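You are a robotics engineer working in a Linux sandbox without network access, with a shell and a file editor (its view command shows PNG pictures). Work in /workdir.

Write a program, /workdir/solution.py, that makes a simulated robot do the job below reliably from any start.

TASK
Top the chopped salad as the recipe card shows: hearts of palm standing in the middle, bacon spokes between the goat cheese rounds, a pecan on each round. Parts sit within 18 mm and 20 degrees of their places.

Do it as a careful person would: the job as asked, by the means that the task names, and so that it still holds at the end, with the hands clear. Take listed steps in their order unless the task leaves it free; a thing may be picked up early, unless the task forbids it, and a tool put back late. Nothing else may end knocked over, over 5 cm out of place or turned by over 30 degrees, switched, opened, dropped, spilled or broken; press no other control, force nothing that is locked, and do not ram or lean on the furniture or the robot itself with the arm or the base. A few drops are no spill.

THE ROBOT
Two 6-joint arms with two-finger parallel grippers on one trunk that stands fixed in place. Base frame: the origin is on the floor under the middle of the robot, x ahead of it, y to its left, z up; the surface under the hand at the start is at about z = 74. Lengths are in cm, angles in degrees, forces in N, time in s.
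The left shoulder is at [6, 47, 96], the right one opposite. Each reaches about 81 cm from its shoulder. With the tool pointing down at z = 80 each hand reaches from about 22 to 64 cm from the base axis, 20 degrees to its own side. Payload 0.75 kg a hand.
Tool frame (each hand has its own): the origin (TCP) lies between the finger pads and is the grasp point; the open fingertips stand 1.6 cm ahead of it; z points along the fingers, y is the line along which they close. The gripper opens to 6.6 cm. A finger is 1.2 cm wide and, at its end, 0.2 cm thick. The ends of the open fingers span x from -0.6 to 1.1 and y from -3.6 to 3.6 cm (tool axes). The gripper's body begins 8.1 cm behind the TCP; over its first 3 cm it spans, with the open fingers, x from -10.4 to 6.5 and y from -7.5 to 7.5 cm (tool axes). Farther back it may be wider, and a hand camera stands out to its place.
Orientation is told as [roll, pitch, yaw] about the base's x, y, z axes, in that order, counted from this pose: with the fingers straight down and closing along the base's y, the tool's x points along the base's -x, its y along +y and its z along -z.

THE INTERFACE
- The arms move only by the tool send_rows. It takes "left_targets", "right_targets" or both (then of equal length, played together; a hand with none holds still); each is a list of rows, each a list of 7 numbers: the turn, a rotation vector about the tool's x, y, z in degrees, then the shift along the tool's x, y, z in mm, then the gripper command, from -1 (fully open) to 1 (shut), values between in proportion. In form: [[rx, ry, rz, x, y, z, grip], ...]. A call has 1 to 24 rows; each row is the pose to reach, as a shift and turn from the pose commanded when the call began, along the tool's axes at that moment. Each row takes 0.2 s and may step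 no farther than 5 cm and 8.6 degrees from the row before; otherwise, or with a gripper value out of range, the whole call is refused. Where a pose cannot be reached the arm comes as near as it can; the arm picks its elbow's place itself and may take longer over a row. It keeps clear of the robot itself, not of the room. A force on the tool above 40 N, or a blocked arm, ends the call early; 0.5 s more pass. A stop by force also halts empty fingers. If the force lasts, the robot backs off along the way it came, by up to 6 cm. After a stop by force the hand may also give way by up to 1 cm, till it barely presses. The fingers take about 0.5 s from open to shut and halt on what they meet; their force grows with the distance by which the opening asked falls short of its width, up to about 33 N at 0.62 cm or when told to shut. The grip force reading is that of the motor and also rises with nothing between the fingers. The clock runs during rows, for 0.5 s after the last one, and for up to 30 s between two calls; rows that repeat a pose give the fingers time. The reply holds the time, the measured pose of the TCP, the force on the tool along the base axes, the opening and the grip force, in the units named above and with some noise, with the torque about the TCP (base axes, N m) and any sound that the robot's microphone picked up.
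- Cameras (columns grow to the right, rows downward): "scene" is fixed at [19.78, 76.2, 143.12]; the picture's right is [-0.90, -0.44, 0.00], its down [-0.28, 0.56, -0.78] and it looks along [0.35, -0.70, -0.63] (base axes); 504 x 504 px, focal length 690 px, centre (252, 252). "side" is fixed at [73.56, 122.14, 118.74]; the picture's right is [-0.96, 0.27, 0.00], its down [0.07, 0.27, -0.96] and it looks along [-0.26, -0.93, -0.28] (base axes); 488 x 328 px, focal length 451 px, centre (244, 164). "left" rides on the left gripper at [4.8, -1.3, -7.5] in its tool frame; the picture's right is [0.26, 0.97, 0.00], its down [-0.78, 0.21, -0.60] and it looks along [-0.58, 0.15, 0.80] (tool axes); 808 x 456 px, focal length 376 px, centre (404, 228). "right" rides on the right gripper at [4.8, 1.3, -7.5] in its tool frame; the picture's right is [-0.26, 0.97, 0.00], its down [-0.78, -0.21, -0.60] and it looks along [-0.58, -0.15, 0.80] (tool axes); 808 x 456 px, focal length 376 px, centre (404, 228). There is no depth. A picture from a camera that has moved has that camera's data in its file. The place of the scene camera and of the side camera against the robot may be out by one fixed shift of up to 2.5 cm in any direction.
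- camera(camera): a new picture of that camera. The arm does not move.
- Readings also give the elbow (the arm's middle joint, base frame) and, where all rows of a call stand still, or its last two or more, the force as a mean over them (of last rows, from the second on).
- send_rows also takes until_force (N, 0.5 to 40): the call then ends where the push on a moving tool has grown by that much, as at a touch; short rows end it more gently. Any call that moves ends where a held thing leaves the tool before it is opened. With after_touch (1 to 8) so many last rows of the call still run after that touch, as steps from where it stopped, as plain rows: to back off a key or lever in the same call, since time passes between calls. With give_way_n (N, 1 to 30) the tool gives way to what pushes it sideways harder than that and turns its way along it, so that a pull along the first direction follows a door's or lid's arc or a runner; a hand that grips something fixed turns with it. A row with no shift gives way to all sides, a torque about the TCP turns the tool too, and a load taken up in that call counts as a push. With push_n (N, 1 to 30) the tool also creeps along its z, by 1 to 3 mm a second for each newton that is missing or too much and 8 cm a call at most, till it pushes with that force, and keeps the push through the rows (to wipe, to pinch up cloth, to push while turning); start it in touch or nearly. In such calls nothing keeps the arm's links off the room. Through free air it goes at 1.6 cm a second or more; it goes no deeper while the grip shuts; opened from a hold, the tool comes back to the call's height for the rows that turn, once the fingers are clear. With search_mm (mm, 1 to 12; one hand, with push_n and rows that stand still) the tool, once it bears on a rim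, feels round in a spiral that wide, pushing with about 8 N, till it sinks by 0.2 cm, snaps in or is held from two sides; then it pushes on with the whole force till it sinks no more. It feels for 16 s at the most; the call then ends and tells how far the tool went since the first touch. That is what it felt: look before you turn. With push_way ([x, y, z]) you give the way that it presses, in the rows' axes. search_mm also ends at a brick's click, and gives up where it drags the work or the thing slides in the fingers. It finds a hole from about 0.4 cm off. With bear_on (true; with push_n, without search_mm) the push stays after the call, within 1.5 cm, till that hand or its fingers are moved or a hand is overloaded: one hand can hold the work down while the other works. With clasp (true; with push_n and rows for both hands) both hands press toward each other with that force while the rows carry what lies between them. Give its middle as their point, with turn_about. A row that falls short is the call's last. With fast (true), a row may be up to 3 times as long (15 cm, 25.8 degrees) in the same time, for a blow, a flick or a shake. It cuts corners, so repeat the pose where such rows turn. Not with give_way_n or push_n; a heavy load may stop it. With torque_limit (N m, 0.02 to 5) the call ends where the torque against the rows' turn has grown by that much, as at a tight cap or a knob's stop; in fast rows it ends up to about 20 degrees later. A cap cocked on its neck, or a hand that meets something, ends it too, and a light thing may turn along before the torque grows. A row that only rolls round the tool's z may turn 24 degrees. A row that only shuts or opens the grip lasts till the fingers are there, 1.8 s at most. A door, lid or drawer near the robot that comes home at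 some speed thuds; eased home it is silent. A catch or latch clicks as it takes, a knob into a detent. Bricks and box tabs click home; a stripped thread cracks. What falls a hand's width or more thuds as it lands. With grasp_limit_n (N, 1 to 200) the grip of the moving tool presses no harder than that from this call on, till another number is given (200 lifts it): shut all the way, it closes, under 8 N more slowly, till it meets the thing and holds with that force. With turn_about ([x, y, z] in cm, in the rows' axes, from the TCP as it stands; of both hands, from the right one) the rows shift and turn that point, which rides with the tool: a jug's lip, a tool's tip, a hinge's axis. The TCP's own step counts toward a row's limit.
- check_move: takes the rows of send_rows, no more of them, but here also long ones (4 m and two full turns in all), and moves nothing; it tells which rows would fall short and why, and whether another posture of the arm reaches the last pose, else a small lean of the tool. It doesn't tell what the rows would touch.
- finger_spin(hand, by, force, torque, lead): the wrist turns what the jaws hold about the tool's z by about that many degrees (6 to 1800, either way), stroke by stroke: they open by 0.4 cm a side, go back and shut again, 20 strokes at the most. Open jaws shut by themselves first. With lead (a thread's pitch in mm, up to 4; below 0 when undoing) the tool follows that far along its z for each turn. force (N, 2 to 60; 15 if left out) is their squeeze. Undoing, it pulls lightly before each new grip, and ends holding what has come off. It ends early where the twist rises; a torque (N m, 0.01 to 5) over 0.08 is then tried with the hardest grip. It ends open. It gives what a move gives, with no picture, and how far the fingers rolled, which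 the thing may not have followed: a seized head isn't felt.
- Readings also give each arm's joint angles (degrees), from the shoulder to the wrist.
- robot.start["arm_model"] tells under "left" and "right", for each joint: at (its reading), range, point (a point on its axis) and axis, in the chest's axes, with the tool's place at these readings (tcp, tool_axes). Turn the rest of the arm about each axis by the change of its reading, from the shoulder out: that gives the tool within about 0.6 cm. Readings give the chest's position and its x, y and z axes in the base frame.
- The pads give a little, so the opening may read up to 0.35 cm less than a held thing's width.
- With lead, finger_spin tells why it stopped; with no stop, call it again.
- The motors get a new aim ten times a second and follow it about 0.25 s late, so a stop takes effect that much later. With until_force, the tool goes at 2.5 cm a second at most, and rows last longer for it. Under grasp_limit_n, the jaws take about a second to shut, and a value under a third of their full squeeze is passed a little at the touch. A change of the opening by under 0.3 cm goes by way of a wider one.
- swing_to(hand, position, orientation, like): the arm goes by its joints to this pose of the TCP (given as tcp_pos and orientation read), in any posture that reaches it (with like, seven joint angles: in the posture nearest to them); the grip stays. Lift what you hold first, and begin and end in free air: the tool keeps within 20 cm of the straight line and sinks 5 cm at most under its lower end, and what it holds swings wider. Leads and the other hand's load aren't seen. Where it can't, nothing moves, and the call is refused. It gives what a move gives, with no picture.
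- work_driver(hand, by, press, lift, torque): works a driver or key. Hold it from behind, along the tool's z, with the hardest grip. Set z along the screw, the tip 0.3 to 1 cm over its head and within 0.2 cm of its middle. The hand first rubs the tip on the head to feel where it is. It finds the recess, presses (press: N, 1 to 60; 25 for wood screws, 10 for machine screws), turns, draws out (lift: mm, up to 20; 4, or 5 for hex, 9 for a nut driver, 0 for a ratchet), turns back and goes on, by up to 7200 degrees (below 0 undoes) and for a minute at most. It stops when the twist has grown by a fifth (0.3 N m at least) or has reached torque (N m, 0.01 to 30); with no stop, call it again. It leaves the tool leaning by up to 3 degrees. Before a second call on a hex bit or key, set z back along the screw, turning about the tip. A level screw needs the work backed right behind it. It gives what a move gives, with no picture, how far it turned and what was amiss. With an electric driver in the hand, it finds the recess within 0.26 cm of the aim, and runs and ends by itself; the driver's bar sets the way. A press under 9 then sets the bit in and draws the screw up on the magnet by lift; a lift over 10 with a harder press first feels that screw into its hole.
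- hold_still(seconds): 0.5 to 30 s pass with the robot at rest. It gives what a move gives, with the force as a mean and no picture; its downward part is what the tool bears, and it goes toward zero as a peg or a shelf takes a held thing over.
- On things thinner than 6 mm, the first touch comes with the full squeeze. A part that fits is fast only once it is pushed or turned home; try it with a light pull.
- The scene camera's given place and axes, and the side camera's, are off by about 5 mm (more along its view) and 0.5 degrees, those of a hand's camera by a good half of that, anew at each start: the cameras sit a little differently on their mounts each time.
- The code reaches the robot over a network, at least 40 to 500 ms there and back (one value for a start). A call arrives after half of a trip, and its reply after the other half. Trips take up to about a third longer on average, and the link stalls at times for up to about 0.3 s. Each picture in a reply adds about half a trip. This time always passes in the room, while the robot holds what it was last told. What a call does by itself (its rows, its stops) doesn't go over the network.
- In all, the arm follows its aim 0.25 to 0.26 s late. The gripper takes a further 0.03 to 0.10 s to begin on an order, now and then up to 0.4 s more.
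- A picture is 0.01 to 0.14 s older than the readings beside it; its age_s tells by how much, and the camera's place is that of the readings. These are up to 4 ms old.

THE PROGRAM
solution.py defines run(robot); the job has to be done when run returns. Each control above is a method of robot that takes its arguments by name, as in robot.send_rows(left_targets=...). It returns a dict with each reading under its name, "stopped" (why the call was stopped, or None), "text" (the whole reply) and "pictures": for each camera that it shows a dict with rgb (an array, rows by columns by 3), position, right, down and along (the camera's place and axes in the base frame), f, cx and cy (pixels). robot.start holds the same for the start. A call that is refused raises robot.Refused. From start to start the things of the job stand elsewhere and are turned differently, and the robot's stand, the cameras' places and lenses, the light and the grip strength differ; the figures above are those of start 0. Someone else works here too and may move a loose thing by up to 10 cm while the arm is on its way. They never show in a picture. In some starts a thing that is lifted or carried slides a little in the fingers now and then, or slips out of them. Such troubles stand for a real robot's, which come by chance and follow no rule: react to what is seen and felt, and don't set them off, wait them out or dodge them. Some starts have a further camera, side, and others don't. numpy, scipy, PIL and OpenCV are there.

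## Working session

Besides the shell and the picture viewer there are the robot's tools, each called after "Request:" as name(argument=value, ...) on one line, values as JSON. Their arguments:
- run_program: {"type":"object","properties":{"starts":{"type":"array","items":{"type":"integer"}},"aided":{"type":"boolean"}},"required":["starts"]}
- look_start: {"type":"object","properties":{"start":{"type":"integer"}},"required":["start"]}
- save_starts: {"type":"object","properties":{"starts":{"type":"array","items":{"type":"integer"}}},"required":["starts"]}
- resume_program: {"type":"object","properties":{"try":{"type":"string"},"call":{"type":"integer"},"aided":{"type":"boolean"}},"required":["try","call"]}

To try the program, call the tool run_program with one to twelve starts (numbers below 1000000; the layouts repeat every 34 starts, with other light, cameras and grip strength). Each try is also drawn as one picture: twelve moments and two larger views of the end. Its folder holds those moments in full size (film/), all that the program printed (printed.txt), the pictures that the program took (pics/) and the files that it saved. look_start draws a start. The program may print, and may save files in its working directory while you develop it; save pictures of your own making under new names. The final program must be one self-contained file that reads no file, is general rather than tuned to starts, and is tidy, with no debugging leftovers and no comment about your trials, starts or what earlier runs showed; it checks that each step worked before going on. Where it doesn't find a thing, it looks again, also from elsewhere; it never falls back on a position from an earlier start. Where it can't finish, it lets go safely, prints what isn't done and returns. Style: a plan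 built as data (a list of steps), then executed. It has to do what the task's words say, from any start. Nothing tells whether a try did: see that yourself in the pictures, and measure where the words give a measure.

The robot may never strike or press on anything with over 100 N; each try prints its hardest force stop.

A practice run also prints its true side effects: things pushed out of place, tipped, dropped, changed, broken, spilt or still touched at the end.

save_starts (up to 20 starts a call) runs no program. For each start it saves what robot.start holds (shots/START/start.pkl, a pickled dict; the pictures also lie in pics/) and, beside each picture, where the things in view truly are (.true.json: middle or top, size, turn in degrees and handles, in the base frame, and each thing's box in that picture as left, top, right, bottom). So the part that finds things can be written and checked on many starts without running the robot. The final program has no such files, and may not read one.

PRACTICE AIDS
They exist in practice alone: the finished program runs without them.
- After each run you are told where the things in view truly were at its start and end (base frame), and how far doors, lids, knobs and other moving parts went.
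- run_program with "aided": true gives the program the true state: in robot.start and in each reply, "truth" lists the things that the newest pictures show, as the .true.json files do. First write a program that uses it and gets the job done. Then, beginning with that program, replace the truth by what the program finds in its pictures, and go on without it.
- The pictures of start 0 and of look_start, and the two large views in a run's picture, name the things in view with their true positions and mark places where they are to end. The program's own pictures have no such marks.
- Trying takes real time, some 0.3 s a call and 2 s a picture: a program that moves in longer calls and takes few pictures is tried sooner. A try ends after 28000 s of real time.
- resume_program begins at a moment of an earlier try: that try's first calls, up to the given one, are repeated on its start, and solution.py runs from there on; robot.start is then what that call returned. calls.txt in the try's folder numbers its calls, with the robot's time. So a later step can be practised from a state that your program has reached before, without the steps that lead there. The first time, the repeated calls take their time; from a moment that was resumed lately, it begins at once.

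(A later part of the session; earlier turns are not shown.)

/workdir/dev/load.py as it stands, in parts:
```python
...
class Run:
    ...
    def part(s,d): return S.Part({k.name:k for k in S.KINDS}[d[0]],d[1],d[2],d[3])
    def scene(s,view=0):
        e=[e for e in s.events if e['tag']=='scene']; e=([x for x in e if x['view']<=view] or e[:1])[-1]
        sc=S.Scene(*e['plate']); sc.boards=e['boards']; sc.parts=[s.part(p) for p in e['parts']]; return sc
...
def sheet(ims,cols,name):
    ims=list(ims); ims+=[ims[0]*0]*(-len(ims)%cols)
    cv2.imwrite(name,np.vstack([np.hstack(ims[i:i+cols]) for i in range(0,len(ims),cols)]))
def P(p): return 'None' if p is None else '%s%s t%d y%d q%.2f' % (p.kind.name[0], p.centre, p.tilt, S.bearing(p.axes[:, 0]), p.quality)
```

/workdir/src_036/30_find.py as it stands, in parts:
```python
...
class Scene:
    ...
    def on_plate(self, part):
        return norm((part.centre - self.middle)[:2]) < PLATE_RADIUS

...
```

```bash
cd /workdir && python3 dev/score.py $(ls runs | grep ^036) | cut -c1-130; for r in $(ls runs | grep ^036); do echo $r $(grep -c "picked False" runs/$r/trace.txt) $(grep -c "placed False" runs/$r/trace.txt) $(grep -c "left the tool" runs/$r/trace.txt) $(grep -c SURVEY runs/$r/trace.txt) $(grep -c DRAG runs/$r/trace.txt) $(grep -c -i -E "thud|heard" runs/$r/trace.txt); done
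```

```text
036_start140 OK  h 2/5/4 mm | b 4/3/5 mm 1/0/2 deg | g 3/2/2 mm | c 2/1/2 mm 5/2/1 deg
036_start141 OK  h 2/10/4 mm | b 4/6/1 mm 3/1/0 deg | g 3/4/1 mm | c 3/4/2 mm 4/4/2 deg
036_start151 OK  h 3/1/5 mm | b 5/2/4 mm 1/1/5 deg | g 1/2/3 mm | c 1/5/6 mm 4/4/0 deg
036_start152 OK  h 1/3/4 mm | b 4/5/6 mm 1/0/2 deg | g 2/0/1 mm | c 2/4/3 mm 4/1/1 deg
036_start153 OK  h 3/3/3 mm | b 1/2/1 mm 1/1/4 deg | g 1/3/3 mm | c 2/3/2 mm 1/1/1 deg
036_start154 OK  h 4/2/5 mm | b 2/1/1 mm 1/2/1 deg | g 5/3/2 mm | c 5/8/2 mm 7/6/3 deg
036_start155 OK  h 1/4/2 mm | b 2/0/1 mm 3/1/1 deg | g 5/2/3 mm | c 8/2/3 mm 4/1/0 deg
036_start156 OK  h 4/7/4 mm | b 2/1/1 mm 1/2/0 deg | g 4/3/2 mm | c 3/4/2 mm 1/1/0 deg
036_start157 OK  h 2/6/1 mm | b 3/2/2 mm 1/1/4 deg | g 2/2/2 mm | c 4/1/3 mm 1/0/0 deg
036_start158 OK  h 2/2/5 mm | b 3/2/3 mm 5/0/4 deg | g 4/5/3 mm | c 3/4/5 mm 5/0/3 deg
036_start159 OK  h 4/4/4 mm | b 0/2/3 mm 2/0/0 deg | g 1/3/2 mm | c 1/2/1 mm 1/4/3 deg
036_start160 OK  h 1/5/2 mm | b 2/2/3 mm 1/4/2 deg | g 4/1/2 mm | c 11/3/3 mm 1/1/1 deg
036_start140 0 0 0 1 0 0
036_start141 0 0 2 1 0 0
036_start151 0 0 0 1 0 0
036_start152 0 0 0 1 0 0
036_start153 0 0 0 1 0 0
036_start154 0 0 0 1 0 0
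036_start155 0 0 0 1 0 0
036_start156 0 0 0 1 0 0
036_start157 0 0 0 1 0 0
036_start158 1 0 0 1 0 0
036_start159 3 0 0 1 0 0
036_start160 1 0 0 1 0 0
```

Request:
run_program(starts=[161,162,163,164,165,166,167,168,169,170,171,172], aided=true)

```text
start 161: the program ran to its end; ended at 780 s after 381 calls; force stops 0; side effects: none; picture: runs/037_start161/film.png
truly, at the start (base frame, cm): salad plate middle [41.8, 5.1, 75.4], turned -7.0 degrees; heart of palm piece middle [34.7, 26.9, 75.3], turned 99.0 degrees; heart of palm piece middle [62.5, 21.5, 75.3], turned 125.0 degrees; heart of palm piece middle [61.4, 13.7, 75.3], turned 95.0 degrees; bacon strip middle [67.3, -23.5, 74.5], turned -122.0 degrees; bacon strip middle [34.7, -22.1, 74.5], turned -87.0 degrees; bacon strip middle [57.4, -36.5, 75.2], turned 61.0 degrees; goat cheese round middle [59.4, 43.1, 75.8], turned 134.0 degrees; goat cheese round middle [58.4, 36.9, 75.8], turned -6.0 degrees; goat cheese round middle [58.3, 29.7, 75.8], turned 2.0 degrees; candied pecan middle [46.3, -16.3, 75.5], turned 7.0 degrees; candied pecan middle [47.2, -24.5, 75.5], turned -118.0 degrees; candied pecan middle [47.4, -32.4, 75.5], turned -41.0 degrees; white prep board middle [51.0, -23.5, 74.5], turned -90.0 degrees; maple prep board middle [54.4, 37.0, 74.5], turned -91.0 degrees
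truly, at the end (base frame, cm): salad plate middle [41.8, 5.1, 75.4], turned -7.0 degrees; heart of palm piece middle [43.2, 3.8, 78.1], turned 115.0 degrees; heart of palm piece middle [40.1, 4.6, 78.1], turned 140.0 degrees; heart of palm piece middle [42.1, 7.2, 78.1], turned 48.0 degrees; bacon strip middle [36.3, 9.3, 77.3], turned 141.0 degrees; bacon strip middle [47.5, 7.3, 77.3], turned 23.0 degrees; bacon strip middle [40.9, -1.5, 77.3], turned -96.0 degrees; goat cheese round middle [42.5, 11.7, 77.6], turned 131.0 degrees; goat cheese round middle [35.7, 2.6, 77.6], turned -5.0 degrees; goat cheese round middle [46.9, 1.0, 77.6], turned 48.0 degrees; candied pecan middle [46.5, 0.4, 78.9], turned -38.0 degrees; candied pecan middle [42.4, 11.8, 78.9], turned -97.0 degrees; candied pecan middle [35.6, 2.2, 78.9], turned 21.0 degrees; maple prep board middle [54.4, 37.0, 74.5], turned -91.0 degrees; white prep board middle [51.2, -23.3, 74.5], turned -90.0 degrees
The salad is topped.

start 162: the program ran to its end; ended at 941 s after 425 calls; force stops 0; side effects: none; picture: runs/037_start162/film.png
truly, at the start (base frame, cm): salad plate middle [54.0, 0.7, 75.4], turned -86.0 degrees; heart of palm piece middle [36.8, 23.9, 75.3], turned 136.0 degrees; heart of palm piece middle [67.0, 32.0, 75.3], turned 147.0 degrees; heart of palm piece middle [62.1, 39.9, 75.3], turned 170.0 degrees; bacon strip middle [72.0, -40.6, 74.5], turned -67.0 degrees; bacon strip middle [39.7, -21.8, 75.0], turned 22.0 degrees; bacon strip middle [35.2, -40.3, 74.5], turned 51.0 degrees; goat cheese round middle [55.2, 37.7, 75.8], turned 12.0 degrees; goat cheese round middle [56.7, 32.2, 75.8], turned 105.0 degrees; goat cheese round middle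 [56.3, 23.3, 75.8], turned 8.0 degrees; candied pecan middle [46.3, -21.3, 75.5], turned 7.0 degrees; candied pecan middle [46.3, -28.5, 75.5], turned -5.0 degrees; candied pecan middle [46.8, -32.9, 75.5], turned -148.0 degrees; maple prep board middle [51.8, 30.2, 74.5], turned -85.0 degrees; white prep board middle [51.0, -28.5, 74.5], turned -90.0 degrees
truly, at the end (base frame, cm): salad plate middle [54.0, 0.7, 75.4], turned -86.0 degrees; heart of palm piece middle [56.1, 0.7, 78.1], turned 62.0 degrees; heart of palm piece middle [53.2, -0.9, 78.1], turned 128.0 degrees; heart of palm piece middle [53.1, 2.5, 78.1], turned 106.0 degrees; bacon strip middle [47.4, 0.0, 77.3], turned -176.0 degrees; bacon strip middle [57.8, -5.1, 77.3], turned -62.0 degrees; bacon strip middle [56.8, 6.6, 77.3], turned 66.0 degrees; goat cheese round middle [50.1, 6.3, 77.6], turned 33.0 degrees; goat cheese round middle [51.0, -5.4, 77.6], turned 130.0 degrees; goat cheese round middle [60.7, 1.2, 77.6], turned -45.0 degrees; candied pecan middle [50.9, -5.6, 78.9], turned -112.0 degrees; candied pecan middle [50.2, 6.3, 78.9], turned -53.0 degrees; candied pecan middle [60.9, 0.9, 78.9], turned 5.0 degrees; white prep board middle [50.9, -28.6, 74.5], turned -90.0 degrees; maple prep board middle [51.8, 30.2, 74.5], turned -85.0 degrees
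The salad is topped.

start 163: the program ran to its end; ended at 1055 s after 478 calls; force stops 0; side effects: none; picture: runs/037_start163/film.png
truly, at the start (base frame, cm): salad plate middle [57.6, 4.9, 75.4], turned -90.0 degrees; heart of palm piece middle [68.2, 46.3, 75.3], turned -87.0 degrees; heart of palm piece middle [40.9, 22.1, 75.3], turned -167.0 degrees; heart of palm piece middle [43.1, 34.8, 75.3], turned -121.0 degrees; bacon strip middle [53.9, -43.7, 74.5], turned -24.0 degrees; bacon strip middle [35.5, -5.4, 74.5], turned -53.0 degrees; bacon strip middle [36.2, -13.4, 74.5], turned 83.0 degrees; goat cheese round middle [59.1, 43.6, 75.8], turned 145.0 degrees; goat cheese round middle [58.5, 34.4, 75.8], turned -34.0 degrees; goat cheese round middle [60.0, 26.3, 75.8], turned 3.0 degrees; candied pecan middle [55.0, -14.6, 75.5], turned 31.0 degrees; candied pecan middle [53.9, -23.2, 75.5], turned -3.0 degrees; candied pecan middle [54.1, -30.4, 75.5], turned 5.0 degrees; maple prep board middle [56.0, 33.5, 74.5], turned -90.0 degrees; white prep board middle [58.6, -23.1, 74.5], turned -88.0 degrees
truly, at the end (base frame, cm): salad plate middle [57.6, 4.9, 75.4], turned -90.0 degrees; heart of palm piece middle [56.7, 6.6, 78.1], turned -168.0 degrees; heart of palm piece middle [59.8, 4.7, 78.1], turned 143.0 degrees; heart of palm piece middle [56.4, 3.3, 78.1], turned -170.0 degrees; bacon strip middle [51.3, 4.6, 77.3], turned 179.0 degrees; bacon strip middle [61.1, -1.1, 77.3], turned -62.0 degrees; bacon strip middle [61.2, 10.4, 77.3], turned 65.0 degrees; goat cheese round middle [54.2, 10.6, 77.6], turned -164.0 degrees; goat cheese round middle [54.2, -1.1, 77.6], turned -161.0 degrees; goat cheese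 round middle [64.2, 4.7, 77.6], turned 75.0 degrees; candied pecan middle [54.3, -0.9, 78.9], turned 60.0 degrees; candied pecan middle [54.2, 10.8, 78.9], turned -62.0 degrees; candied pecan middle [64.3, 4.7, 78.9], turned 172.0 degrees; maple prep board middle [55.9, 33.5, 74.5], turned -90.0 degrees; white prep board middle [58.9, -22.9, 74.5], turned -88.0 degrees
The salad is topped.

start 164: the program ran to its end; ended at 1159 s after 492 calls; force stops 0; side effects: none; picture: runs/037_start164/film.png
truly, at the start (base frame, cm): salad plate middle [51.4, 5.0, 75.4], turned -85.0 degrees; heart of palm piece middle [42.8, 46.5, 76.3], turned 13.0 degrees; heart of palm piece middle [45.2, 27.7, 76.3], turned 34.0 degrees; heart of palm piece middle [49.0, 33.7, 76.3], turned 61.0 degrees; bacon strip middle [29.7, -8.2, 74.5], turned -34.0 degrees; bacon strip middle [70.9, -19.1, 74.5], turned 62.0 degrees; bacon strip middle [66.2, -40.0, 74.5], turned -127.0 degrees; goat cheese round middle [60.8, 41.7, 74.8], turned 124.0 degrees; goat cheese round middle [52.5, 39.2, 75.8], turned 23.0 degrees; goat cheese round middle [55.0, 34.0, 75.8], turned 131.0 degrees; candied pecan middle [43.9, -19.3, 75.5], turned 4.0 degrees; candied pecan middle [42.5, -26.5, 75.5], turned 38.0 degrees; candied pecan middle [43.1, -33.7, 75.5], turned 0.0 degrees; white prep board middle [48.2, -26.7, 74.5], turned -93.0 degrees
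truly, at the end (base frame, cm): salad plate middle [51.4, 5.0, 75.4], turned -85.0 degrees; heart of palm piece middle [49.9, 6.8, 78.1], turned 105.0 degrees; heart of palm piece middle [53.3, 5.4, 78.1], turned 58.0 degrees; heart of palm piece middle [50.2, 3.3, 78.1], turned 166.0 degrees; bacon strip middle [55.3, -0.2, 77.3], turned -56.0 degrees; bacon strip middle [44.5, 4.5, 77.3], turned -176.0 degrees; bacon strip middle [54.1, 11.0, 77.3], turned 63.0 degrees; goat cheese round middle [47.6, 10.5, 77.6], turned 155.0 degrees; goat cheese round middle [48.4, -0.8, 77.6], turned -83.0 degrees; goat cheese round middle [57.9, 5.6, 77.6], turned -145.0 degrees; candied pecan middle [57.2, 5.6, 78.9], turned -176.0 degrees; candied pecan middle [48.3, -0.8, 78.9], turned -114.0 degrees; candied pecan middle [47.4, 10.5, 78.9], turned -56.0 degrees; maple prep board middle [49.0, 37.3, 74.5], turned -62.0 degrees; white prep board middle [48.3, -26.7, 74.5], turned -93.0 degrees
The salad is topped.

start 165: the program ran to its end; ended at 1103 s after 432 calls; force stops 0; side effects: none; picture: runs/037_start165/film.png
truly, at the start (base frame, cm): salad plate middle [52.6, 6.4, 75.4], turned -92.0 degrees; heart of palm piece middle [27.3, 25.4, 75.3], turned 114.0 degrees; heart of palm piece middle [67.6, 27.8, 75.3], turned 4.0 degrees; heart of palm piece middle [58.5, 39.9, 76.3], turned 48.0 degrees; bacon strip middle [29.3, -2.4, 74.5], turned -101.0 degrees; bacon strip middle [56.0, -29.0, 75.5], turned 42.0 degrees; bacon strip middle [63.4, -12.3, 74.5], turned 50.0 degrees; goat cheese round middle [55.8, 46.4, 75.4], turned -37.0 degrees; goat cheese round middle [55.5, 34.2, 75.8], turned -154.0 degrees; goat cheese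 round middle [55.0, 26.3, 75.8], turned 3.0 degrees; candied pecan middle [45.0, -19.8, 75.5], turned 6.0 degrees; candied pecan middle [45.0, -27.0, 75.5], turned -6.0 degrees; candied pecan middle [43.7, -33.0, 75.5], turned 23.0 degrees; maple prep board middle [51.0, 33.5, 74.5], turned -90.0 degrees; white prep board middle [49.7, -27.1, 74.5], turned -91.0 degrees
truly, at the end (base frame, cm): salad plate middle [52.6, 6.4, 75.4], turned -92.0 degrees; heart of palm piece middle [54.5, 6.3, 78.1], turned -179.0 degrees; heart of palm piece middle [51.5, 8.4, 78.1], turned -59.0 degrees; heart of palm piece middle [51.2, 4.8, 78.1], turned 26.0 degrees; bacon strip middle [55.5, 0.7, 77.3], turned -63.0 degrees; bacon strip middle [56.0, 11.8, 77.3], turned 59.0 degrees; bacon strip middle [46.2, 6.5, 77.3], turned 177.0 degrees; goat cheese round middle [59.0, 6.2, 77.6], turned -148.0 degrees; goat cheese round middle [49.2, 12.2, 77.6], turned -132.0 degrees; goat cheese round middle [49.0, 0.5, 77.6], turned -96.0 degrees; candied pecan middle [58.8, 6.6, 78.9], turned 177.0 degrees; candied pecan middle [49.0, 0.4, 78.9], turned 58.0 degrees; candied pecan middle [49.1, 12.2, 78.9], turned -62.0 degrees; white prep board middle [49.8, -27.0, 74.5], turned -91.0 degrees; maple prep board middle [51.0, 33.5, 74.5], turned -90.0 degrees
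The salad is topped.

start 166: the program ran to its end; ended at 1060 s after 471 calls; force stops 0; side effects: none; picture: runs/037_start166/film.png
truly, at the start (base frame, cm): salad plate middle [55.7, 5.5, 75.4], turned -88.0 degrees; heart of palm piece middle [26.1, 43.0, 75.2], turned -93.0 degrees; heart of palm piece middle [63.4, 37.5, 75.3], turned -116.0 degrees; heart of palm piece middle [28.8, 23.4, 75.2], turned -75.0 degrees; bacon strip middle [69.7, -22.1, 74.5], turned 66.0 degrees; bacon strip middle [30.3, -8.5, 74.5], turned 77.0 degrees; bacon strip middle [29.4, -19.7, 74.5], turned 110.0 degrees; goat cheese round middle [41.9, 44.7, 75.8], turned -11.0 degrees; goat cheese round middle [43.2, 34.3, 75.8], turned 3.0 degrees; goat cheese round middle [44.9, 27.9, 75.8], turned 133.0 degrees; candied pecan middle [46.3, -16.3, 75.5], turned 7.0 degrees; candied pecan middle [46.3, -23.5, 75.5], turned -5.0 degrees; candied pecan middle [46.3, -30.7, 75.5], turned 3.0 degrees; white prep board middle [51.0, -23.5, 74.5], turned -90.0 degrees; maple prep board middle [39.2, 33.7, 74.5], turned -82.0 degrees
truly, at the end (base frame, cm): salad plate middle [55.7, 5.5, 75.4], turned -88.0 degrees; heart of palm piece middle [54.6, 7.3, 78.1], turned -128.0 degrees; heart of palm piece middle [57.8, 5.5, 78.1], turned -142.0 degrees; heart of palm piece middle [54.3, 3.9, 78.1], turned -18.0 degrees; bacon strip middle [49.0, 5.3, 77.3], turned -177.0 degrees; bacon strip middle [59.3, -0.5, 77.3], turned -60.0 degrees; bacon strip middle [58.7, 11.3, 77.3], turned 60.0 degrees; goat cheese round middle [52.0, 11.3, 77.6], turned 23.0 degrees; goat cheese round middle [52.3, -0.4, 77.6], turned -88.0 degrees; goat cheese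 round middle [62.4, 5.9, 77.6], turned 80.0 degrees; candied pecan middle [52.3, -0.3, 78.9], turned 61.0 degrees; candied pecan middle [51.9, 11.1, 78.9], turned -59.0 degrees; candied pecan middle [62.3, 6.1, 78.9], turned -178.0 degrees; maple prep board middle [39.2, 33.7, 74.5], turned -82.0 degrees; white prep board middle [51.1, -23.5, 74.5], turned -90.0 degrees
The salad is topped.

start 167: the program ran to its end; ended at 1040 s after 443 calls; force stops 0; side effects: none; picture: runs/037_start167/film.png
truly, at the start (base frame, cm): salad plate middle [53.7, 4.7, 75.4], turned -93.0 degrees; heart of palm piece middle [36.3, 15.1, 75.3], turned 124.0 degrees; heart of palm piece middle [64.1, 34.3, 75.2], turned -96.0 degrees; heart of palm piece middle [28.7, 32.4, 75.3], turned 130.0 degrees; bacon strip middle [61.4, -28.9, 75.5], turned 71.0 degrees; bacon strip middle [62.5, -39.5, 75.1], turned 61.0 degrees; bacon strip middle [68.7, -16.4, 74.5], turned 139.0 degrees; goat cheese round middle [57.4, 45.1, 75.8], turned 4.0 degrees; goat cheese round middle [57.0, 37.9, 75.8], turned -8.0 degrees; goat cheese round middle [56.7, 30.7, 75.8], turned 0.0 degrees; candied pecan middle [48.6, -20.2, 75.5], turned 11.0 degrees; candied pecan middle [49.1, -27.4, 75.5], turned -1.0 degrees; candied pecan middle [49.8, -32.8, 75.5], turned 57.0 degrees; white prep board middle [53.8, -27.1, 74.5], turned -86.0 degrees; maple prep board middle [53.0, 38.1, 74.5], turned -93.0 degrees
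truly, at the end (base frame, cm): salad plate middle [53.7, 4.6, 75.4], turned -93.0 degrees; heart of palm piece middle [55.8, 4.6, 78.1], turned 76.0 degrees; heart of palm piece middle [52.8, 6.5, 78.1], turned 23.0 degrees; heart of palm piece middle [52.4, 3.1, 78.1], turned 28.0 degrees; bacon strip middle [56.9, -1.4, 77.3], turned -65.0 degrees; bacon strip middle [57.5, 10.1, 77.3], turned 58.0 degrees; bacon strip middle [46.8, 5.0, 77.3], turned 177.0 degrees; goat cheese round middle [50.5, 10.6, 77.6], turned 47.0 degrees; goat cheese round middle [50.1, -1.1, 77.6], turned -114.0 degrees; goat cheese round middle [60.5, 4.4, 77.6], turned -34.0 degrees; candied pecan middle [60.6, 4.7, 78.9], turned 177.0 degrees; candied pecan middle [50.0, -0.9, 78.9], turned 53.0 degrees; candied pecan middle [50.7, 10.7, 78.9], turned -63.0 degrees; maple prep board middle [52.9, 38.1, 74.5], turned -93.0 degrees; white prep board middle [54.0, -27.0, 74.5], turned -86.0 degrees
The salad is topped.

start 168: the program ran to its end; ended at 1089 s after 527 calls; force stops 0; side effects: none; picture: runs/037_start168/film.png
truly, at the start (base frame, cm): salad plate middle [52.9, -5.0, 75.4], turned -90.0 degrees; heart of palm piece middle [53.6, 30.7, 76.3], turned 85.0 degrees; heart of palm piece middle [35.9, 24.4, 75.3], turned 76.0 degrees; heart of palm piece middle [34.6, 18.5, 75.3], turned -42.0 degrees; bacon strip middle [57.1, -23.2, 75.5], turned 15.0 degrees; bacon strip middle [63.0, -53.1, 74.5], turned 78.0 degrees; bacon strip middle [61.0, -39.5, 75.1], turned -162.0 degrees; goat cheese round middle [56.7, 42.4, 74.8], turned 22.0 degrees; goat cheese round middle [55.9, 24.1, 75.8], turned 33.0 degrees; goat cheese round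 middle [56.7, 14.1, 75.8], turned -59.0 degrees; candied pecan middle [35.4, -12.2, 74.5], turned -18.0 degrees; candied pecan middle [44.6, -32.7, 75.5], turned -1.0 degrees; candied pecan middle [45.1, -39.9, 75.5], turned 7.0 degrees; maple prep board middle [51.0, 23.5, 74.5], turned -90.0 degrees; white prep board middle [49.3, -32.4, 74.5], turned -86.0 degrees
truly, at the end (base frame, cm): salad plate middle [51.8, -6.7, 75.4], turned -101.0 degrees; heart of palm piece middle [50.2, -8.5, 78.1], turned 128.0 degrees; heart of palm piece middle [51.0, -4.8, 78.1], turned -16.0 degrees; heart of palm piece middle [53.8, -7.5, 78.1], turned 19.0 degrees; bacon strip middle [56.2, -1.5, 77.3], turned 47.0 degrees; bacon strip middle [44.7, -5.5, 77.3], turned 168.0 degrees; bacon strip middle [53.8, -12.9, 77.3], turned -72.0 degrees; goat cheese round middle [47.2, -11.8, 77.6], turned 26.0 degrees; goat cheese round middle [57.8, -8.8, 77.6], turned -46.0 degrees; goat cheese round middle [49.3, -1.0, 77.6], turned -93.0 degrees; candied pecan middle [49.0, -1.5, 78.9], turned 111.0 degrees; candied pecan middle [57.6, -8.7, 78.9], turned 167.0 degrees; candied pecan middle [47.0, -12.0, 78.9], turned 53.0 degrees; white prep board middle [49.3, -32.3, 74.5], turned -87.0 degrees; maple prep board middle [51.0, 23.5, 74.5], turned -90.0 degrees
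The salad is topped.

start 169: the program ran to its end; ended at 1019 s after 471 calls; force stops 0; side effects: none; picture: runs/037_start169/film.png
truly, at the start (base frame, cm): salad plate middle [54.5, 5.0, 75.4], turned -90.0 degrees; heart of palm piece middle [31.1, 37.5, 75.3], turned 133.0 degrees; heart of palm piece middle [46.6, 37.0, 76.3], turned -4.0 degrees; heart of palm piece middle [38.8, 27.8, 75.3], turned -102.0 degrees; bacon strip middle [48.3, -16.7, 75.5], turned -60.0 degrees; bacon strip middle [50.9, -26.9, 75.5], turned 0.0 degrees; bacon strip middle [64.9, -24.2, 74.5], turned 64.0 degrees; goat cheese round middle [53.5, 47.9, 75.8], turned 164.0 degrees; goat cheese round middle [59.3, 38.1, 75.8], turned 22.0 degrees; goat cheese round middle [65.1, 29.3, 75.8], turned -1.0 degrees; candied pecan middle [42.1, -20.4, 75.5], turned 12.0 degrees; candied pecan middle [42.7, -27.6, 75.5], turned 0.0 degrees; candied pecan middle [43.3, -34.8, 75.5], turned 8.0 degrees; white prep board middle [47.4, -27.2, 74.5], turned -85.0 degrees; maple prep board middle [55.8, 36.2, 74.5], turned -63.0 degrees
truly, at the end (base frame, cm): salad plate middle [54.5, 5.0, 75.4], turned -90.0 degrees; heart of palm piece middle [53.3, 6.9, 78.1], turned -3.0 degrees; heart of palm piece middle [53.3, 3.2, 78.1], turned -52.0 degrees; heart of palm piece middle [56.6, 4.8, 78.1], turned -137.0 degrees; bacon strip middle [57.6, 10.7, 77.3], turned 60.0 degrees; bacon strip middle [57.7, -1.1, 77.3], turned -64.0 degrees; bacon strip middle [47.8, 5.1, 77.3], turned 179.0 degrees; goat cheese round middle [51.2, 10.9, 77.6], turned -73.0 degrees; goat cheese round middle [51.1, -0.7, 77.6], turned 27.0 degrees; goat cheese round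 middle [61.0, 5.0, 77.6], turned 47.0 degrees; candied pecan middle [51.2, -0.9, 78.9], turned -116.0 degrees; candied pecan middle [60.5, 5.9, 78.9], turned -176.0 degrees; candied pecan middle [50.9, 10.9, 78.9], turned -61.0 degrees; white prep board middle [47.5, -27.2, 74.5], turned -85.0 degrees; maple prep board middle [56.3, 35.6, 74.5], turned -63.0 degrees
The salad is topped.

start 170: the program ran to its end; ended at 1052 s after 448 calls; force stops 0; side effects: none; picture: runs/037_start170/film.png
truly, at the start (base frame, cm): salad plate middle [54.5, 5.0, 75.4], turned -90.0 degrees; heart of palm piece middle [26.7, 13.6, 75.3], turned -11.0 degrees; heart of palm piece middle [53.0, 26.6, 76.3], turned 159.0 degrees; heart of palm piece middle [35.4, 15.3, 75.3], turned -135.0 degrees; bacon strip middle [57.5, -40.4, 74.5], turned 45.0 degrees; bacon strip middle [50.2, -13.0, 75.5], turned 84.0 degrees; bacon strip middle [51.8, -29.4, 75.5], turned 80.0 degrees; goat cheese round middle [63.0, 42.7, 75.8], turned -9.0 degrees; goat cheese round middle [61.0, 35.8, 75.8], turned -21.0 degrees; goat cheese round middle [59.0, 28.9, 75.8], turned -13.0 degrees; candied pecan middle [45.1, -15.5, 75.5], turned 27.0 degrees; candied pecan middle [46.3, -23.5, 75.5], turned -5.0 degrees; candied pecan middle [46.0, -31.9, 75.5], turned 178.0 degrees; white prep board middle [51.0, -23.5, 74.5], turned -90.0 degrees
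truly, at the end (base frame, cm): salad plate middle [54.5, 5.0, 75.4], turned -90.0 degrees; heart of palm piece middle [53.4, 7.3, 78.1], turned 155.0 degrees; heart of palm piece middle [56.3, 5.0, 78.1], turned 58.0 degrees; heart of palm piece middle [53.4, 3.5, 78.1], turned -41.0 degrees; bacon strip middle [58.0, -0.5, 77.3], turned -63.0 degrees; bacon strip middle [57.9, 11.2, 77.3], turned 61.0 degrees; bacon strip middle [47.5, 4.9, 77.3], turned 179.0 degrees; goat cheese round middle [51.3, 10.7, 77.6], turned 14.0 degrees; goat cheese round middle [51.2, -0.5, 77.6], turned -118.0 degrees; goat cheese round middle [61.2, 5.3, 77.6], turned -45.0 degrees; candied pecan middle [61.2, 5.3, 78.9], turned -178.0 degrees; candied pecan middle [50.9, -0.9, 78.9], turned -118.0 degrees; candied pecan middle [51.1, 10.8, 78.9], turned 121.0 degrees; white prep board middle [51.2, -23.5, 74.5], turned -90.0 degrees; maple prep board middle [57.2, 36.9, 74.5], turned -106.0 degrees
The salad is topped.

start 171: the program ran to its end; ended at 900 s after 457 calls; force stops 0; side effects: none; picture: runs/037_start171/film.png
truly, at the start (base frame, cm): salad plate middle [56.4, -1.0, 75.4], turned -88.0 degrees; heart of palm piece middle [62.5, 29.3, 75.3], turned -24.0 degrees; heart of palm piece middle [65.4, 17.3, 75.3], turned 130.0 degrees; heart of palm piece middle [46.9, 36.1, 76.3], turned 75.0 degrees; bacon strip middle [56.4, -31.1, 75.5], turned 83.0 degrees; bacon strip middle [31.9, -6.5, 74.5], turned -105.0 degrees; bacon strip middle [59.3, -50.6, 74.5], turned -175.0 degrees; goat cheese round middle [54.5, 44.7, 75.5], turned -9.0 degrees; goat cheese round middle [53.3, 36.4, 75.8], turned -85.0 degrees; goat cheese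 round middle [53.9, 25.0, 75.8], turned 6.0 degrees; candied pecan middle [47.0, -19.0, 75.5], turned 71.0 degrees; candied pecan middle [45.4, -28.7, 75.5], turned 173.0 degrees; candied pecan middle [45.6, -36.0, 75.5], turned 93.0 degrees; white prep board middle [52.0, -28.9, 74.5], turned -91.0 degrees
truly, at the end (base frame, cm): salad plate middle [56.4, -1.0, 75.4], turned -88.0 degrees; heart of palm piece middle [55.4, 0.6, 78.1], turned -41.0 degrees; heart of palm piece middle [58.1, -1.3, 78.1], turned 97.0 degrees; heart of palm piece middle [55.2, -2.8, 78.1], turned 69.0 degrees; bacon strip middle [59.7, 4.9, 77.3], turned 62.0 degrees; bacon strip middle [59.8, -6.5, 77.3], turned -64.0 degrees; bacon strip middle [49.2, -1.3, 77.3], turned 179.0 degrees; goat cheese round middle [52.8, 4.5, 77.6], turned -97.0 degrees; goat cheese round middle [53.2, -6.8, 77.6], turned -54.0 degrees; goat cheese round middle [62.8, -1.0, 77.6], turned -60.0 degrees; candied pecan middle [52.6, 4.4, 78.9], turned 120.0 degrees; candied pecan middle [52.9, -6.8, 78.9], turned -120.0 degrees; candied pecan middle [63.1, -1.0, 78.9], turned 6.0 degrees; maple prep board middle [49.6, 32.1, 74.5], turned -88.0 degrees; white prep board middle [52.0, -28.8, 74.5], turned -91.0 degrees
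The salad is topped.

start 172: the program ran to its end; ended at 1083 s after 471 calls; force stops 0; side effects: none; picture: runs/037_start172/film.png
truly, at the start (base frame, cm): salad plate middle [53.7, 6.4, 75.4], turned -91.0 degrees; heart of palm piece middle [35.0, 13.9, 75.3], turned 106.0 degrees; heart of palm piece middle [28.8, 35.6, 75.3], turned -92.0 degrees; heart of palm piece middle [44.6, 37.3, 76.3], turned -9.0 degrees; bacon strip middle [58.5, -18.9, 75.5], turned 34.0 degrees; bacon strip middle [34.2, -38.1, 74.5], turned -171.0 degrees; bacon strip middle [60.2, -25.2, 75.5], turned -159.0 degrees; goat cheese round middle [65.3, 48.8, 74.8], turned -24.0 degrees; goat cheese round middle [55.0, 33.5, 75.8], turned -5.0 degrees; goat cheese round middle [54.3, 24.3, 75.8], turned 81.0 degrees; candied pecan middle [46.1, -18.6, 75.5], turned 13.0 degrees; candied pecan middle [45.6, -23.6, 75.5], turned -9.0 degrees; candied pecan middle [47.6, -32.9, 75.5], turned 9.0 degrees; white prep board middle [51.5, -25.2, 74.5], turned -84.0 degrees
truly, at the end (base frame, cm): salad plate middle [53.6, 6.4, 75.4], turned -92.0 degrees; heart of palm piece middle [56.0, 6.7, 78.1], turned 47.0 degrees; heart of palm piece middle [52.6, 7.9, 78.1], turned -7.0 degrees; heart of palm piece middle [52.6, 4.8, 78.1], turned 83.0 degrees; bacon strip middle [46.9, 6.6, 77.3], turned 178.0 degrees; bacon strip middle [56.7, 0.9, 77.3], turned -63.0 degrees; bacon strip middle [57.3, 12.3, 77.3], turned 56.0 degrees; goat cheese round middle [50.2, 12.3, 77.6], turned -29.0 degrees; goat cheese round middle [49.8, 0.8, 77.6], turned -110.0 degrees; goat cheese round middle [60.0, 7.1, 77.6], turned 116.0 degrees; candied pecan middle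 [60.1, 6.9, 78.9], turned 180.0 degrees; candied pecan middle [49.9, 0.9, 78.9], turned 59.0 degrees; candied pecan middle [50.3, 12.1, 78.9], turned -60.0 degrees; maple prep board middle [51.0, 33.5, 74.5], turned -90.0 degrees; white prep board middle [52.0, -25.0, 74.5], turned -85.0 degrees
The salad is topped.
```

```bash
cd /workdir && python3 dev/score.py $(ls runs | grep ^037) | cut -c1-130; cat > dev/pl.py <<'E'
import sys,pickle
d=pickle.load(open('/workdir/runs/%s/log.pkl'%sys.argv[1],'rb')); last=None
for i,v in enumerate(d['views']):
    for t in v.get('truth') or []:
        if 'plate' in t['name']:
            k=(t['centre'],t['yaw'])
            if k!=last: print(i,'call',v['call'],k)
            last=k
E
python3 dev/pl.py 037_start168; grep -n -E "PLATE|SURVEY|WAY|DRAG|!call" runs/037_start168/trace.txt | cut -c1-150
```

```text
037_start161 OK  h 2/3/2 mm | b 3/1/6 mm 2/1/0 deg | g 1/1/3 mm | c 2/3/9 mm 0/2/1 deg
037_start162 OK  h 2/3/1 mm | b 2/2/3 mm 2/0/6 deg | g 0/2/1 mm | c 3/1/3 mm 1/3/4 deg
037_start163 OK  h 3/1/2 mm | b 4/5/3 mm 5/1/2 deg | g 2/1/2 mm | c 2/1/1 mm 8/2/0 deg
037_start164 OK  h 2/4/4 mm | b 1/3/3 mm 2/1/1 deg | g 2/0/3 mm | c 9/2/4 mm 1/1/1 deg
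037_start165 OK  h 0/4/4 mm | b 3/3/3 mm 1/1/1 deg | g 3/3/2 mm | c 7/4/3 mm 1/0/0 deg
037_start166 OK  h 2/2/5 mm | b 2/0/3 mm 2/1/2 deg | g 2/2/3 mm | c 4/3/3 mm 0/1/1 deg
037_start167 OK  h 2/2/3 mm | b 2/2/2 mm 1/0/2 deg | g 2/2/1 mm | c 5/1/1 mm 0/0/4 deg
037_start168 OK  h 4/2/5 mm | b 2/6/2 mm 2/1/1 deg | g 10/7/2 mm | c 11/13/5 mm 2/2/4 deg
037_start169 OK  h 3/3/3 mm | b 2/1/4 mm 0/1/4 deg | g 2/1/1 mm | c 11/3/1 mm 4/1/4 deg
037_start170 OK  h 1/6/2 mm | b 4/3/3 mm 1/1/3 deg | g 3/2/3 mm | c 3/1/3 mm 2/1/2 deg
037_start171 OK  h 4/0/3 mm | b 2/5/2 mm 0/3/6 deg | g 4/2/1 mm | c 2/4/4 mm 4/2/2 deg
037_start172 OK  h 6/2/0 mm | b 3/0/4 mm 2/0/1 deg | g 10/3/3 mm | c 8/3/2 mm 2/2/1 deg
0 call 4 ([52.9, -5.0, 75.4], -90.0)
49 call 195 ([52.8, -5.0, 75.4], -90.0)
75 call 346 ([51.8, -6.7, 75.4], -101.0)
1:   0.0 SURVEY
150: 749.4 PLATE MOVED? 1 call 361
151: 758.2 PLATE MOVED? 2 call 366
152: 758.2 WAY OUT
154: 771.2 SURVEY
155: 848.1 PLATE MOVED? 20 call 418
```

```bash
cd /workdir && sed -n 132,153p runs/037_start168/trace.txt | cut -c1-170; cat > dev/e6.py <<'E'
from load import *
R=Run('037_start168')
for n,c in R.d['calls']:
    if R[74].call-12<=n<=R[75].call:
        s='left' if 'left_targets' in c['rows'] else 'right'
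        print(n,c['clock'],s,c[s+'_tcp_pos'],c[s+'_orientation'],c[s+'_width'],c[s+'_contact_force'])
print([R[i].call for i in range(72,77)])
sheet([R[i].rgb[:,:,::-1] for i in (72,73,74,75)],2,'/tmp/e6.png')
E
python3 dev/e6.py
```

```text
 668.2   ease [ 49.98 -10.61  77.39] lean7 slack 4.7 short [-0.06  0.   -0.02] calls 4 aim-pose [-0.52 -0.89 -0.43] sup 2.0
 675.5   confirm g[ 49.67 -10.76  77.56] t0 y-119 q0.86  TRUE[ 49.4 -10.8  77.6] t0 y37
 675.5   placed True g[ 49.67 -10.76  77.56] t0 y-119 q0.86 err [-0.08 -0.06 -0.04]  TRUE[ 49.4 -10.8  77.6] t0 y37
 675.5 REVIEW
 689.4 g[59.61 -5.11 77.59] t0 y-13 q0.74 ; g[49.78  0.75 77.52] t0 y-27 q0.87 ; h[51.92 -6.94 78.17] t0 y-20 q0.59 ; h[51.88 -3.08 78.23] t0 y-27 q0.66 ; h[55.23 -5.24 7
 689.4 PICK call 338 right cost 1.7 p[ 35.69 -12.17  74.36] t0 y-16 q0.99 => p[59.66 -5.05 78.85] t0 y0 q0.00
 702.3   confirm p[ 35.66 -12.12  74.37] t0 y-16 q1.00  TRUE[ 35.4 -12.2  74.5] t0 y-18
 704.9   ease [ 35.34 -12.02  74.12] lean37 slack 5.7 short [-2.83  0.49 -2.2 ] calls 1 aim-pose [-0.1  -0.06 -0.01] sup 10.9
 710.5   picked False w 3.87
 710.5 AGAIN call 344 p[ 35.66 -12.12  74.37] t0 y-16 q1.00
 722.7   study p[ 35.66 -12.12  74.37] t0 y-16 q1.00 -> p[ 35.68 -12.2   74.47] t0 y162 q1.00  TRUE[ 35.4 -12.2  74.5] t0 y-18
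 722.7   -> p[ 35.68 -12.2   74.47] t0 y162 q1.00 TRUE[ 35.4 -12.2  74.5] t0 y-18
 722.7 PICK call 350 right cost 1.7 p[ 44.92 -32.66  75.38] t0 y-1 q0.97 => p[59.66 -5.05 78.85] t0 y0 q0.00
 730.3   confirm p[ 44.97 -32.53  75.38] t0 y-1 q1.00  TRUE[ 44.7 -32.6  75.5] t0 y-2
 734.0   ease [ 44.64 -32.52  75.15] lean37 slack 4.1 short [-0.52  0.01 -0.27] calls 2 aim-pose [-0.67 -0.45 -0.64] sup 9.8
 738.9   grip calls 3 slid [-0.48 -0.02  0.29] sup 2.0 g 9.9
 738.9   picked True w 1.97
 749.4   hold unseen w 1.97 shift [0. 0. 0.] turn [0. 0. 0.]
 749.4 PLATE MOVED? 1 call 361
 758.2 PLATE MOVED? 2 call 366
 758.2 WAY OUT
 767.0   ease [ 44.68 -32.7   75.55] lean37 slack 3.7 short [ 0.07 -0.07 -0.06] calls 4 aim-pose [-0.48 -0.84 -1.14] sup 7.2
328 671.6 right [49.17, -11.9, 82.68] [0.2, -5.5, 14.7] 5.52 [-0.4, -0.3, -2.6]
329 675.5 right [46.09, -6.41, 92.61] [6.4, 3.7, -74.6] 6.59 [0.4, -0.5, -2.5]
331 677.6 right [47.05, -2.57, 91.69] [17.6, 8.6, -71.6] 6.59 [7.1, 8.6, 0.6]
333 682.6 right [47.13, -9.93, 92.94] [1.2, -3.2, 42.4] 6.59 [-7.1, -6.5, -1.7]
334 683.5 right [47.14, -9.92, 92.95] [1.2, -3.2, 42.4] 6.59 [-7.1, -5.9, -1.5]
336 688.5 right [54.95, -11.63, 90.18] [-18.9, 7.2, 156.0] 6.59 [6.0, 4.8, -0.5]
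337 689.4 right [54.95, -11.63, 90.19] [-18.9, 7.2, 156.0] 6.59 [5.3, 4.6, -0.4]
339 702.3 right [42.12, -13.94, 80.21] [-3.5, -38.2, 166.3] 6.59 [-2.4, -1.8, 1.1]
341 704.9 right [38.52, -12.97, 78.34] [-5.9, -37.4, 165.4] 4.18 [4.4, 2.7, 9.0]
342 706.4 right [36.8, -12.87, 77.99] [-2.4, -39.2, 165.0] 4.38 [3.1, 2.4, -1.9]
343 708.2 right [36.8, -12.87, 77.96] [-2.4, -39.1, 164.9] 4.08 [6.7, 4.0, -2.1]
344 710.5 right [36.67, -12.98, 83.68] [-2.1, -39.4, 164.9] 3.87 [2.6, 2.2, -3.6]
345 713.0 right [41.64, -14.54, 89.12] [-0.2, -1.8, 164.8] 6.58 [5.9, 5.4, -0.7]
[335, 338, 340, 346, 348]
```

View /tmp/e6.png

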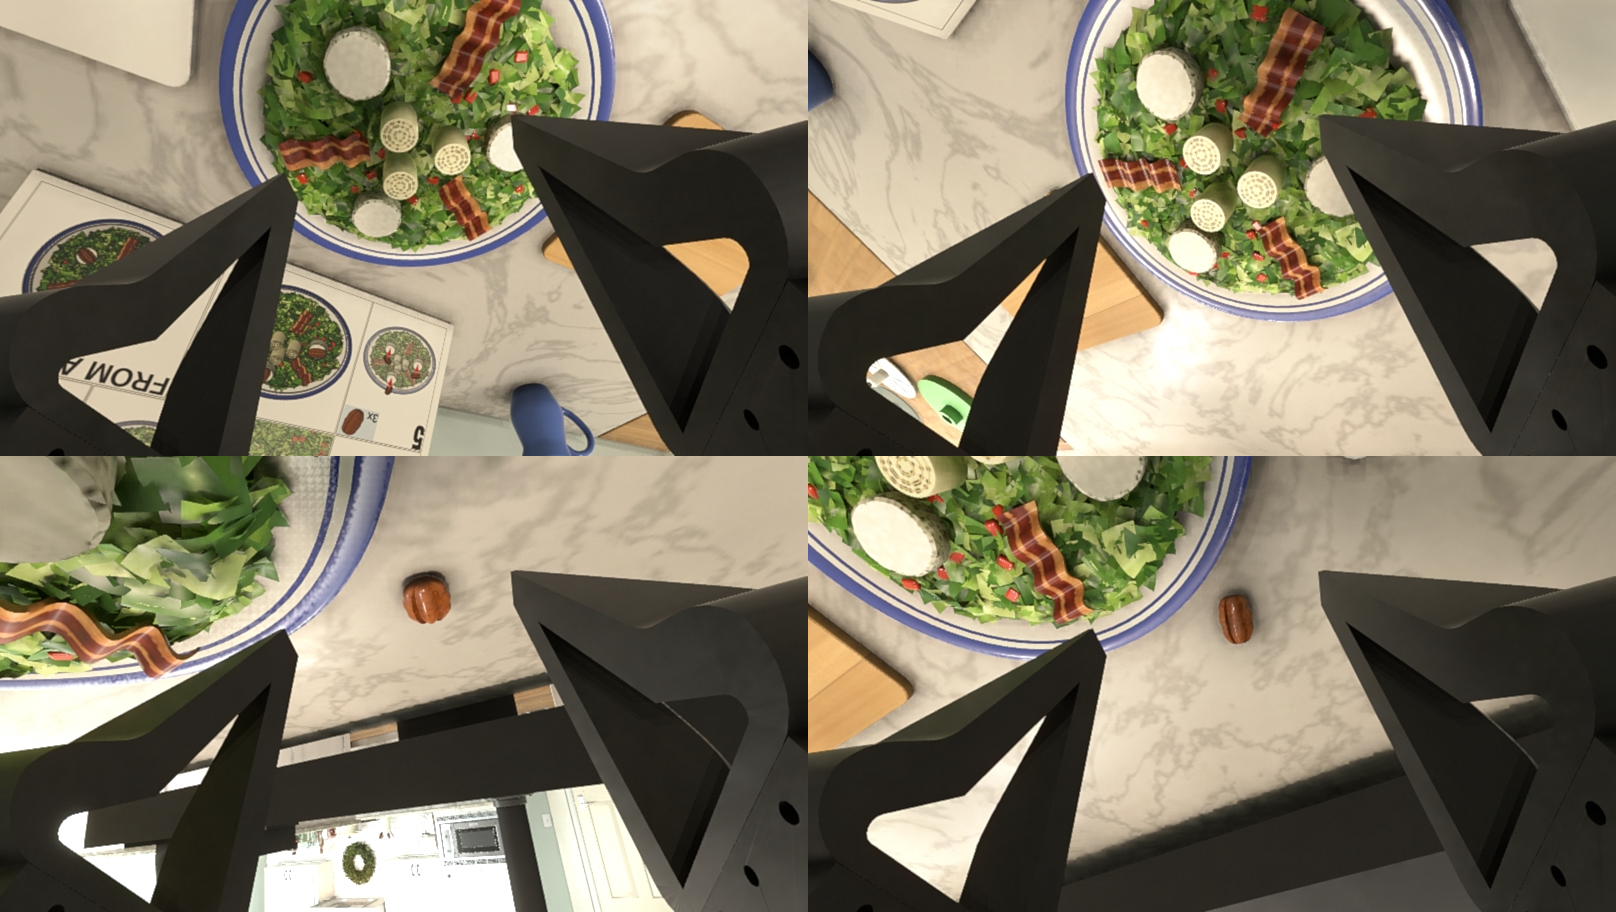

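```bash
cd /workdir && cat src/10_arm.py | sed -n '/^class Arm/,$p' | sed -n '1,400p' | grep -n -A32 "def ease_to" | cut -c1-140; cat > dev/e7.py <<'E'
from load import *
R=Run('037_start168'); a=R.arms['right']
e=[e for e in R.events if e['tag']=='confirm' and e['view']==74][0]
parts=[R.part(p) for p in e['parts']]; sc=R.scene(); sc.parts=parts
for n,c in R.d['calls']:
    if n in(339,341,342):
        a.reply={**a.reply,**c}; tip,ax=a.pose; print(n,tip,ax[:,2],ax[:,0])
        for p in parts:
            if sc.on_plate(p):
                h=(p.hull-tip)@ax; k=np.argmin(h[:,0]+0.0*h[:,2]); near=h[(abs(h[:,1])<8)]
                if len(near) and near[:,0].min()<9.5: print('   ',P(p),'hull in tool (from tips): min x point',near[np.argmin(near[:,0])], 'y range',near[:,1].min().round(1),near[:,1].max().round(1))
E
python3 dev/e7.py
```

```text
147:    def ease_to(self, tip, axes, back, opening=None):
148-        """Come to a pose from tip + back, making up for how the soft joints trail their aim.
149-
150-        The last part of the way is felt, and it ends where the hand comes to bear on something.
151-        """
152-        self.move((self.aimed[0] + tip + back - self.pose[0], axes), opening=opening, step=2.0)
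153-        stops = 0
154-        for stage in [unit(back) * 0.7] + [0.0] * 5:
155-            if norm(tip - self.pose[0]) < 0.15 or self.support > TOUCH or stops > 1:
156-                break
157-            played = self.move((self.aimed[0] + tip + stage - self.pose[0], axes), step=0.5, until_force=JAM)
158-            stops = 0 if played else stops + 1
159-
160-    def rise(self, height):
161-        """Go straight up.  On any other line the soft joints would first slide the hand sideways."""
162-        tip, axes = self.aimed
163-        self.move((tip + height * UP, axes), step=1.2, hold=0)
164-
165-    def grip(self, opening, **options):
166-        """Move the fingers, after easing off whatever the hand bears on so that they don't drag it."""
167-        self.load = 0.0
168-        if self.support > 0.6 * TOUCH:
169-            reach = (self.aim[0] - self.shoulder) * [1, 1, 0]
170-            lift = min((self.support - 1) * norm(reach) ** 2 / STIFFNESS, 1.4)
171-            self.send([(self.aim[0] + lift * (UP + 0.2 * unit(reach)), self.aim[1])], [self.opening])
172-        self.send([self.aim] * 3, [opening] * 3, **options)
173-
174-    def take_hold(self):
175-        """Shut the fingers till they stand still.  Returns whether there is something between them."""
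176-        for _ in range(4):
177-            before = self.width
178-            self.grip(0.0, grasp_limit_n=SQUEEZE)
179-            if self.width > before - 0.08:
339 [ 41.75 -13.45  78.18] [-0.56  0.2  -0.81] [ 0.78 -0.21 -0.59]
    h[51.92 -6.94 78.17] t0 y-20 q0.59 hull in tool (from tips): min x point [ 7.23 -7.93 -3.31] y range -8.0 -7.9
    g[ 49.67 -10.76  77.68] t0 y-32 q0.87 hull in tool (from tips): min x point [ 3.89 -4.97 -2.99] y range -6.8 -2.9
    b[45.93 -5.15 77.45] t0 y-179 q0.92 hull in tool (from tips): min x point [-0.71 -7.81  1.12] y range -8.0 -7.3
    b[ 56.34 -10.63  77.31] t0 y-58 q0.97 hull in tool (from tips): min x point [ 8.85 -7.92 -5.65] y range -8.0 -4.2
341 [ 38.17 -12.52  76.32] [-0.53  0.24 -0.81] [ 0.79 -0.23 -0.58]
    g[ 49.67 -10.76  77.68] t0 y-32 q0.87 hull in tool (from tips): min x point [ 5.84 -5.54 -6.32] y range -7.4 -3.5
    b[45.93 -5.15 77.45] t0 y-179 q0.92 hull in tool (from tips): min x point [ 1.28 -7.73 -2.27] y range -7.9 -7.7
342 [ 36.36 -12.5   75.96] [-0.57  0.19 -0.8 ] [ 0.77 -0.23 -0.6 ]
    g[ 49.67 -10.76  77.68] t0 y-32 q0.87 hull in tool (from tips): min x point [ 6.79 -5.72 -8.11] y range -7.5 -3.7
```

```bash
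cd /workdir && grep -n -A34 "    def move" src/10_arm.py | cut -c1-140; grep -n "HOVER" src/*.py | cut -c1-170
```

```text
244:    def move(self, *poses, opening=None, step=3.5, hold=1, **options):
245-        rows = self.path(poses, step)
246-        rows += [rows[-1]] * hold
247-        opening = self.opening if opening is None else float(np.clip(opening, 0, FULL_OPENING))
248-        return self.send(rows, [opening] * len(rows), **options)
249-
250-    def ease_to(self, tip, axes, back, opening=None):
251-        """Come to a pose from tip + back, making up for how the soft joints trail their aim.
252-
253-        The last part of the way is felt, and it ends where the hand comes to bear on something.
254-        """
255-        self.move((self.aimed[0] + tip + back - self.pose[0], axes), opening=opening, step=2.0)
256-        stops = 0
257-        for stage in [unit(back) * 0.7] + [0.0] * 5:
258-            if norm(tip - self.pose[0]) < 0.15 or self.support > TOUCH or stops > 1:
259-                break
260-            played = self.move((self.aimed[0] + tip + stage - self.pose[0], axes), step=0.5, until_force=JAM)
261-            stops = 0 if played else stops + 1
262-
263-    def rise(self, height):
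264-        """Go straight up.  On any other line the soft joints would first slide the hand sideways."""
265-        tip, axes = self.aimed
266-        self.move((tip + height * UP, axes), step=1.2, hold=0)
267-
268-    def grip(self, opening, **options):
269-        """Move the fingers, after easing off whatever the hand bears on so that they don't drag it."""
270-        self.load = 0.0
271-        if self.support > 0.6 * TOUCH:
272-            reach = (self.aim[0] - self.shoulder) * [1, 1, 0]
273-            lift = min((self.support - 1) * norm(reach) ** 2 / STIFFNESS, 1.4)
274-            self.send([(self.aim[0] + lift * (UP + 0.2 * unit(reach)), self.aim[1])], [self.opening])
275-        self.send([self.aim] * 3, [opening] * 3, **options)
276-
277-    def take_hold(self):
278-        """Shut the fingers till they stand still.  Returns whether there is something between them."""
src/40_plan.py:8:HOVER = np.array([2.0, 0.0, -6.5])      # from this near a part, in tool axes, the camera has the last look at it
src/40_plan.py:114:    for swept in [points, points + apply(axes, HOVER)[..., None, :]][:1 + picking]:
src/50_job.py:156:        if not self.travel(arm, (part.centre + axes @ HOVER, axes)):
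src/50_job.py:173:        if unlikeness(axes, arm.aimed[1]) > 0.12 and not self.go(arm, (part.centre + axes @ HOVER, axes)):
```

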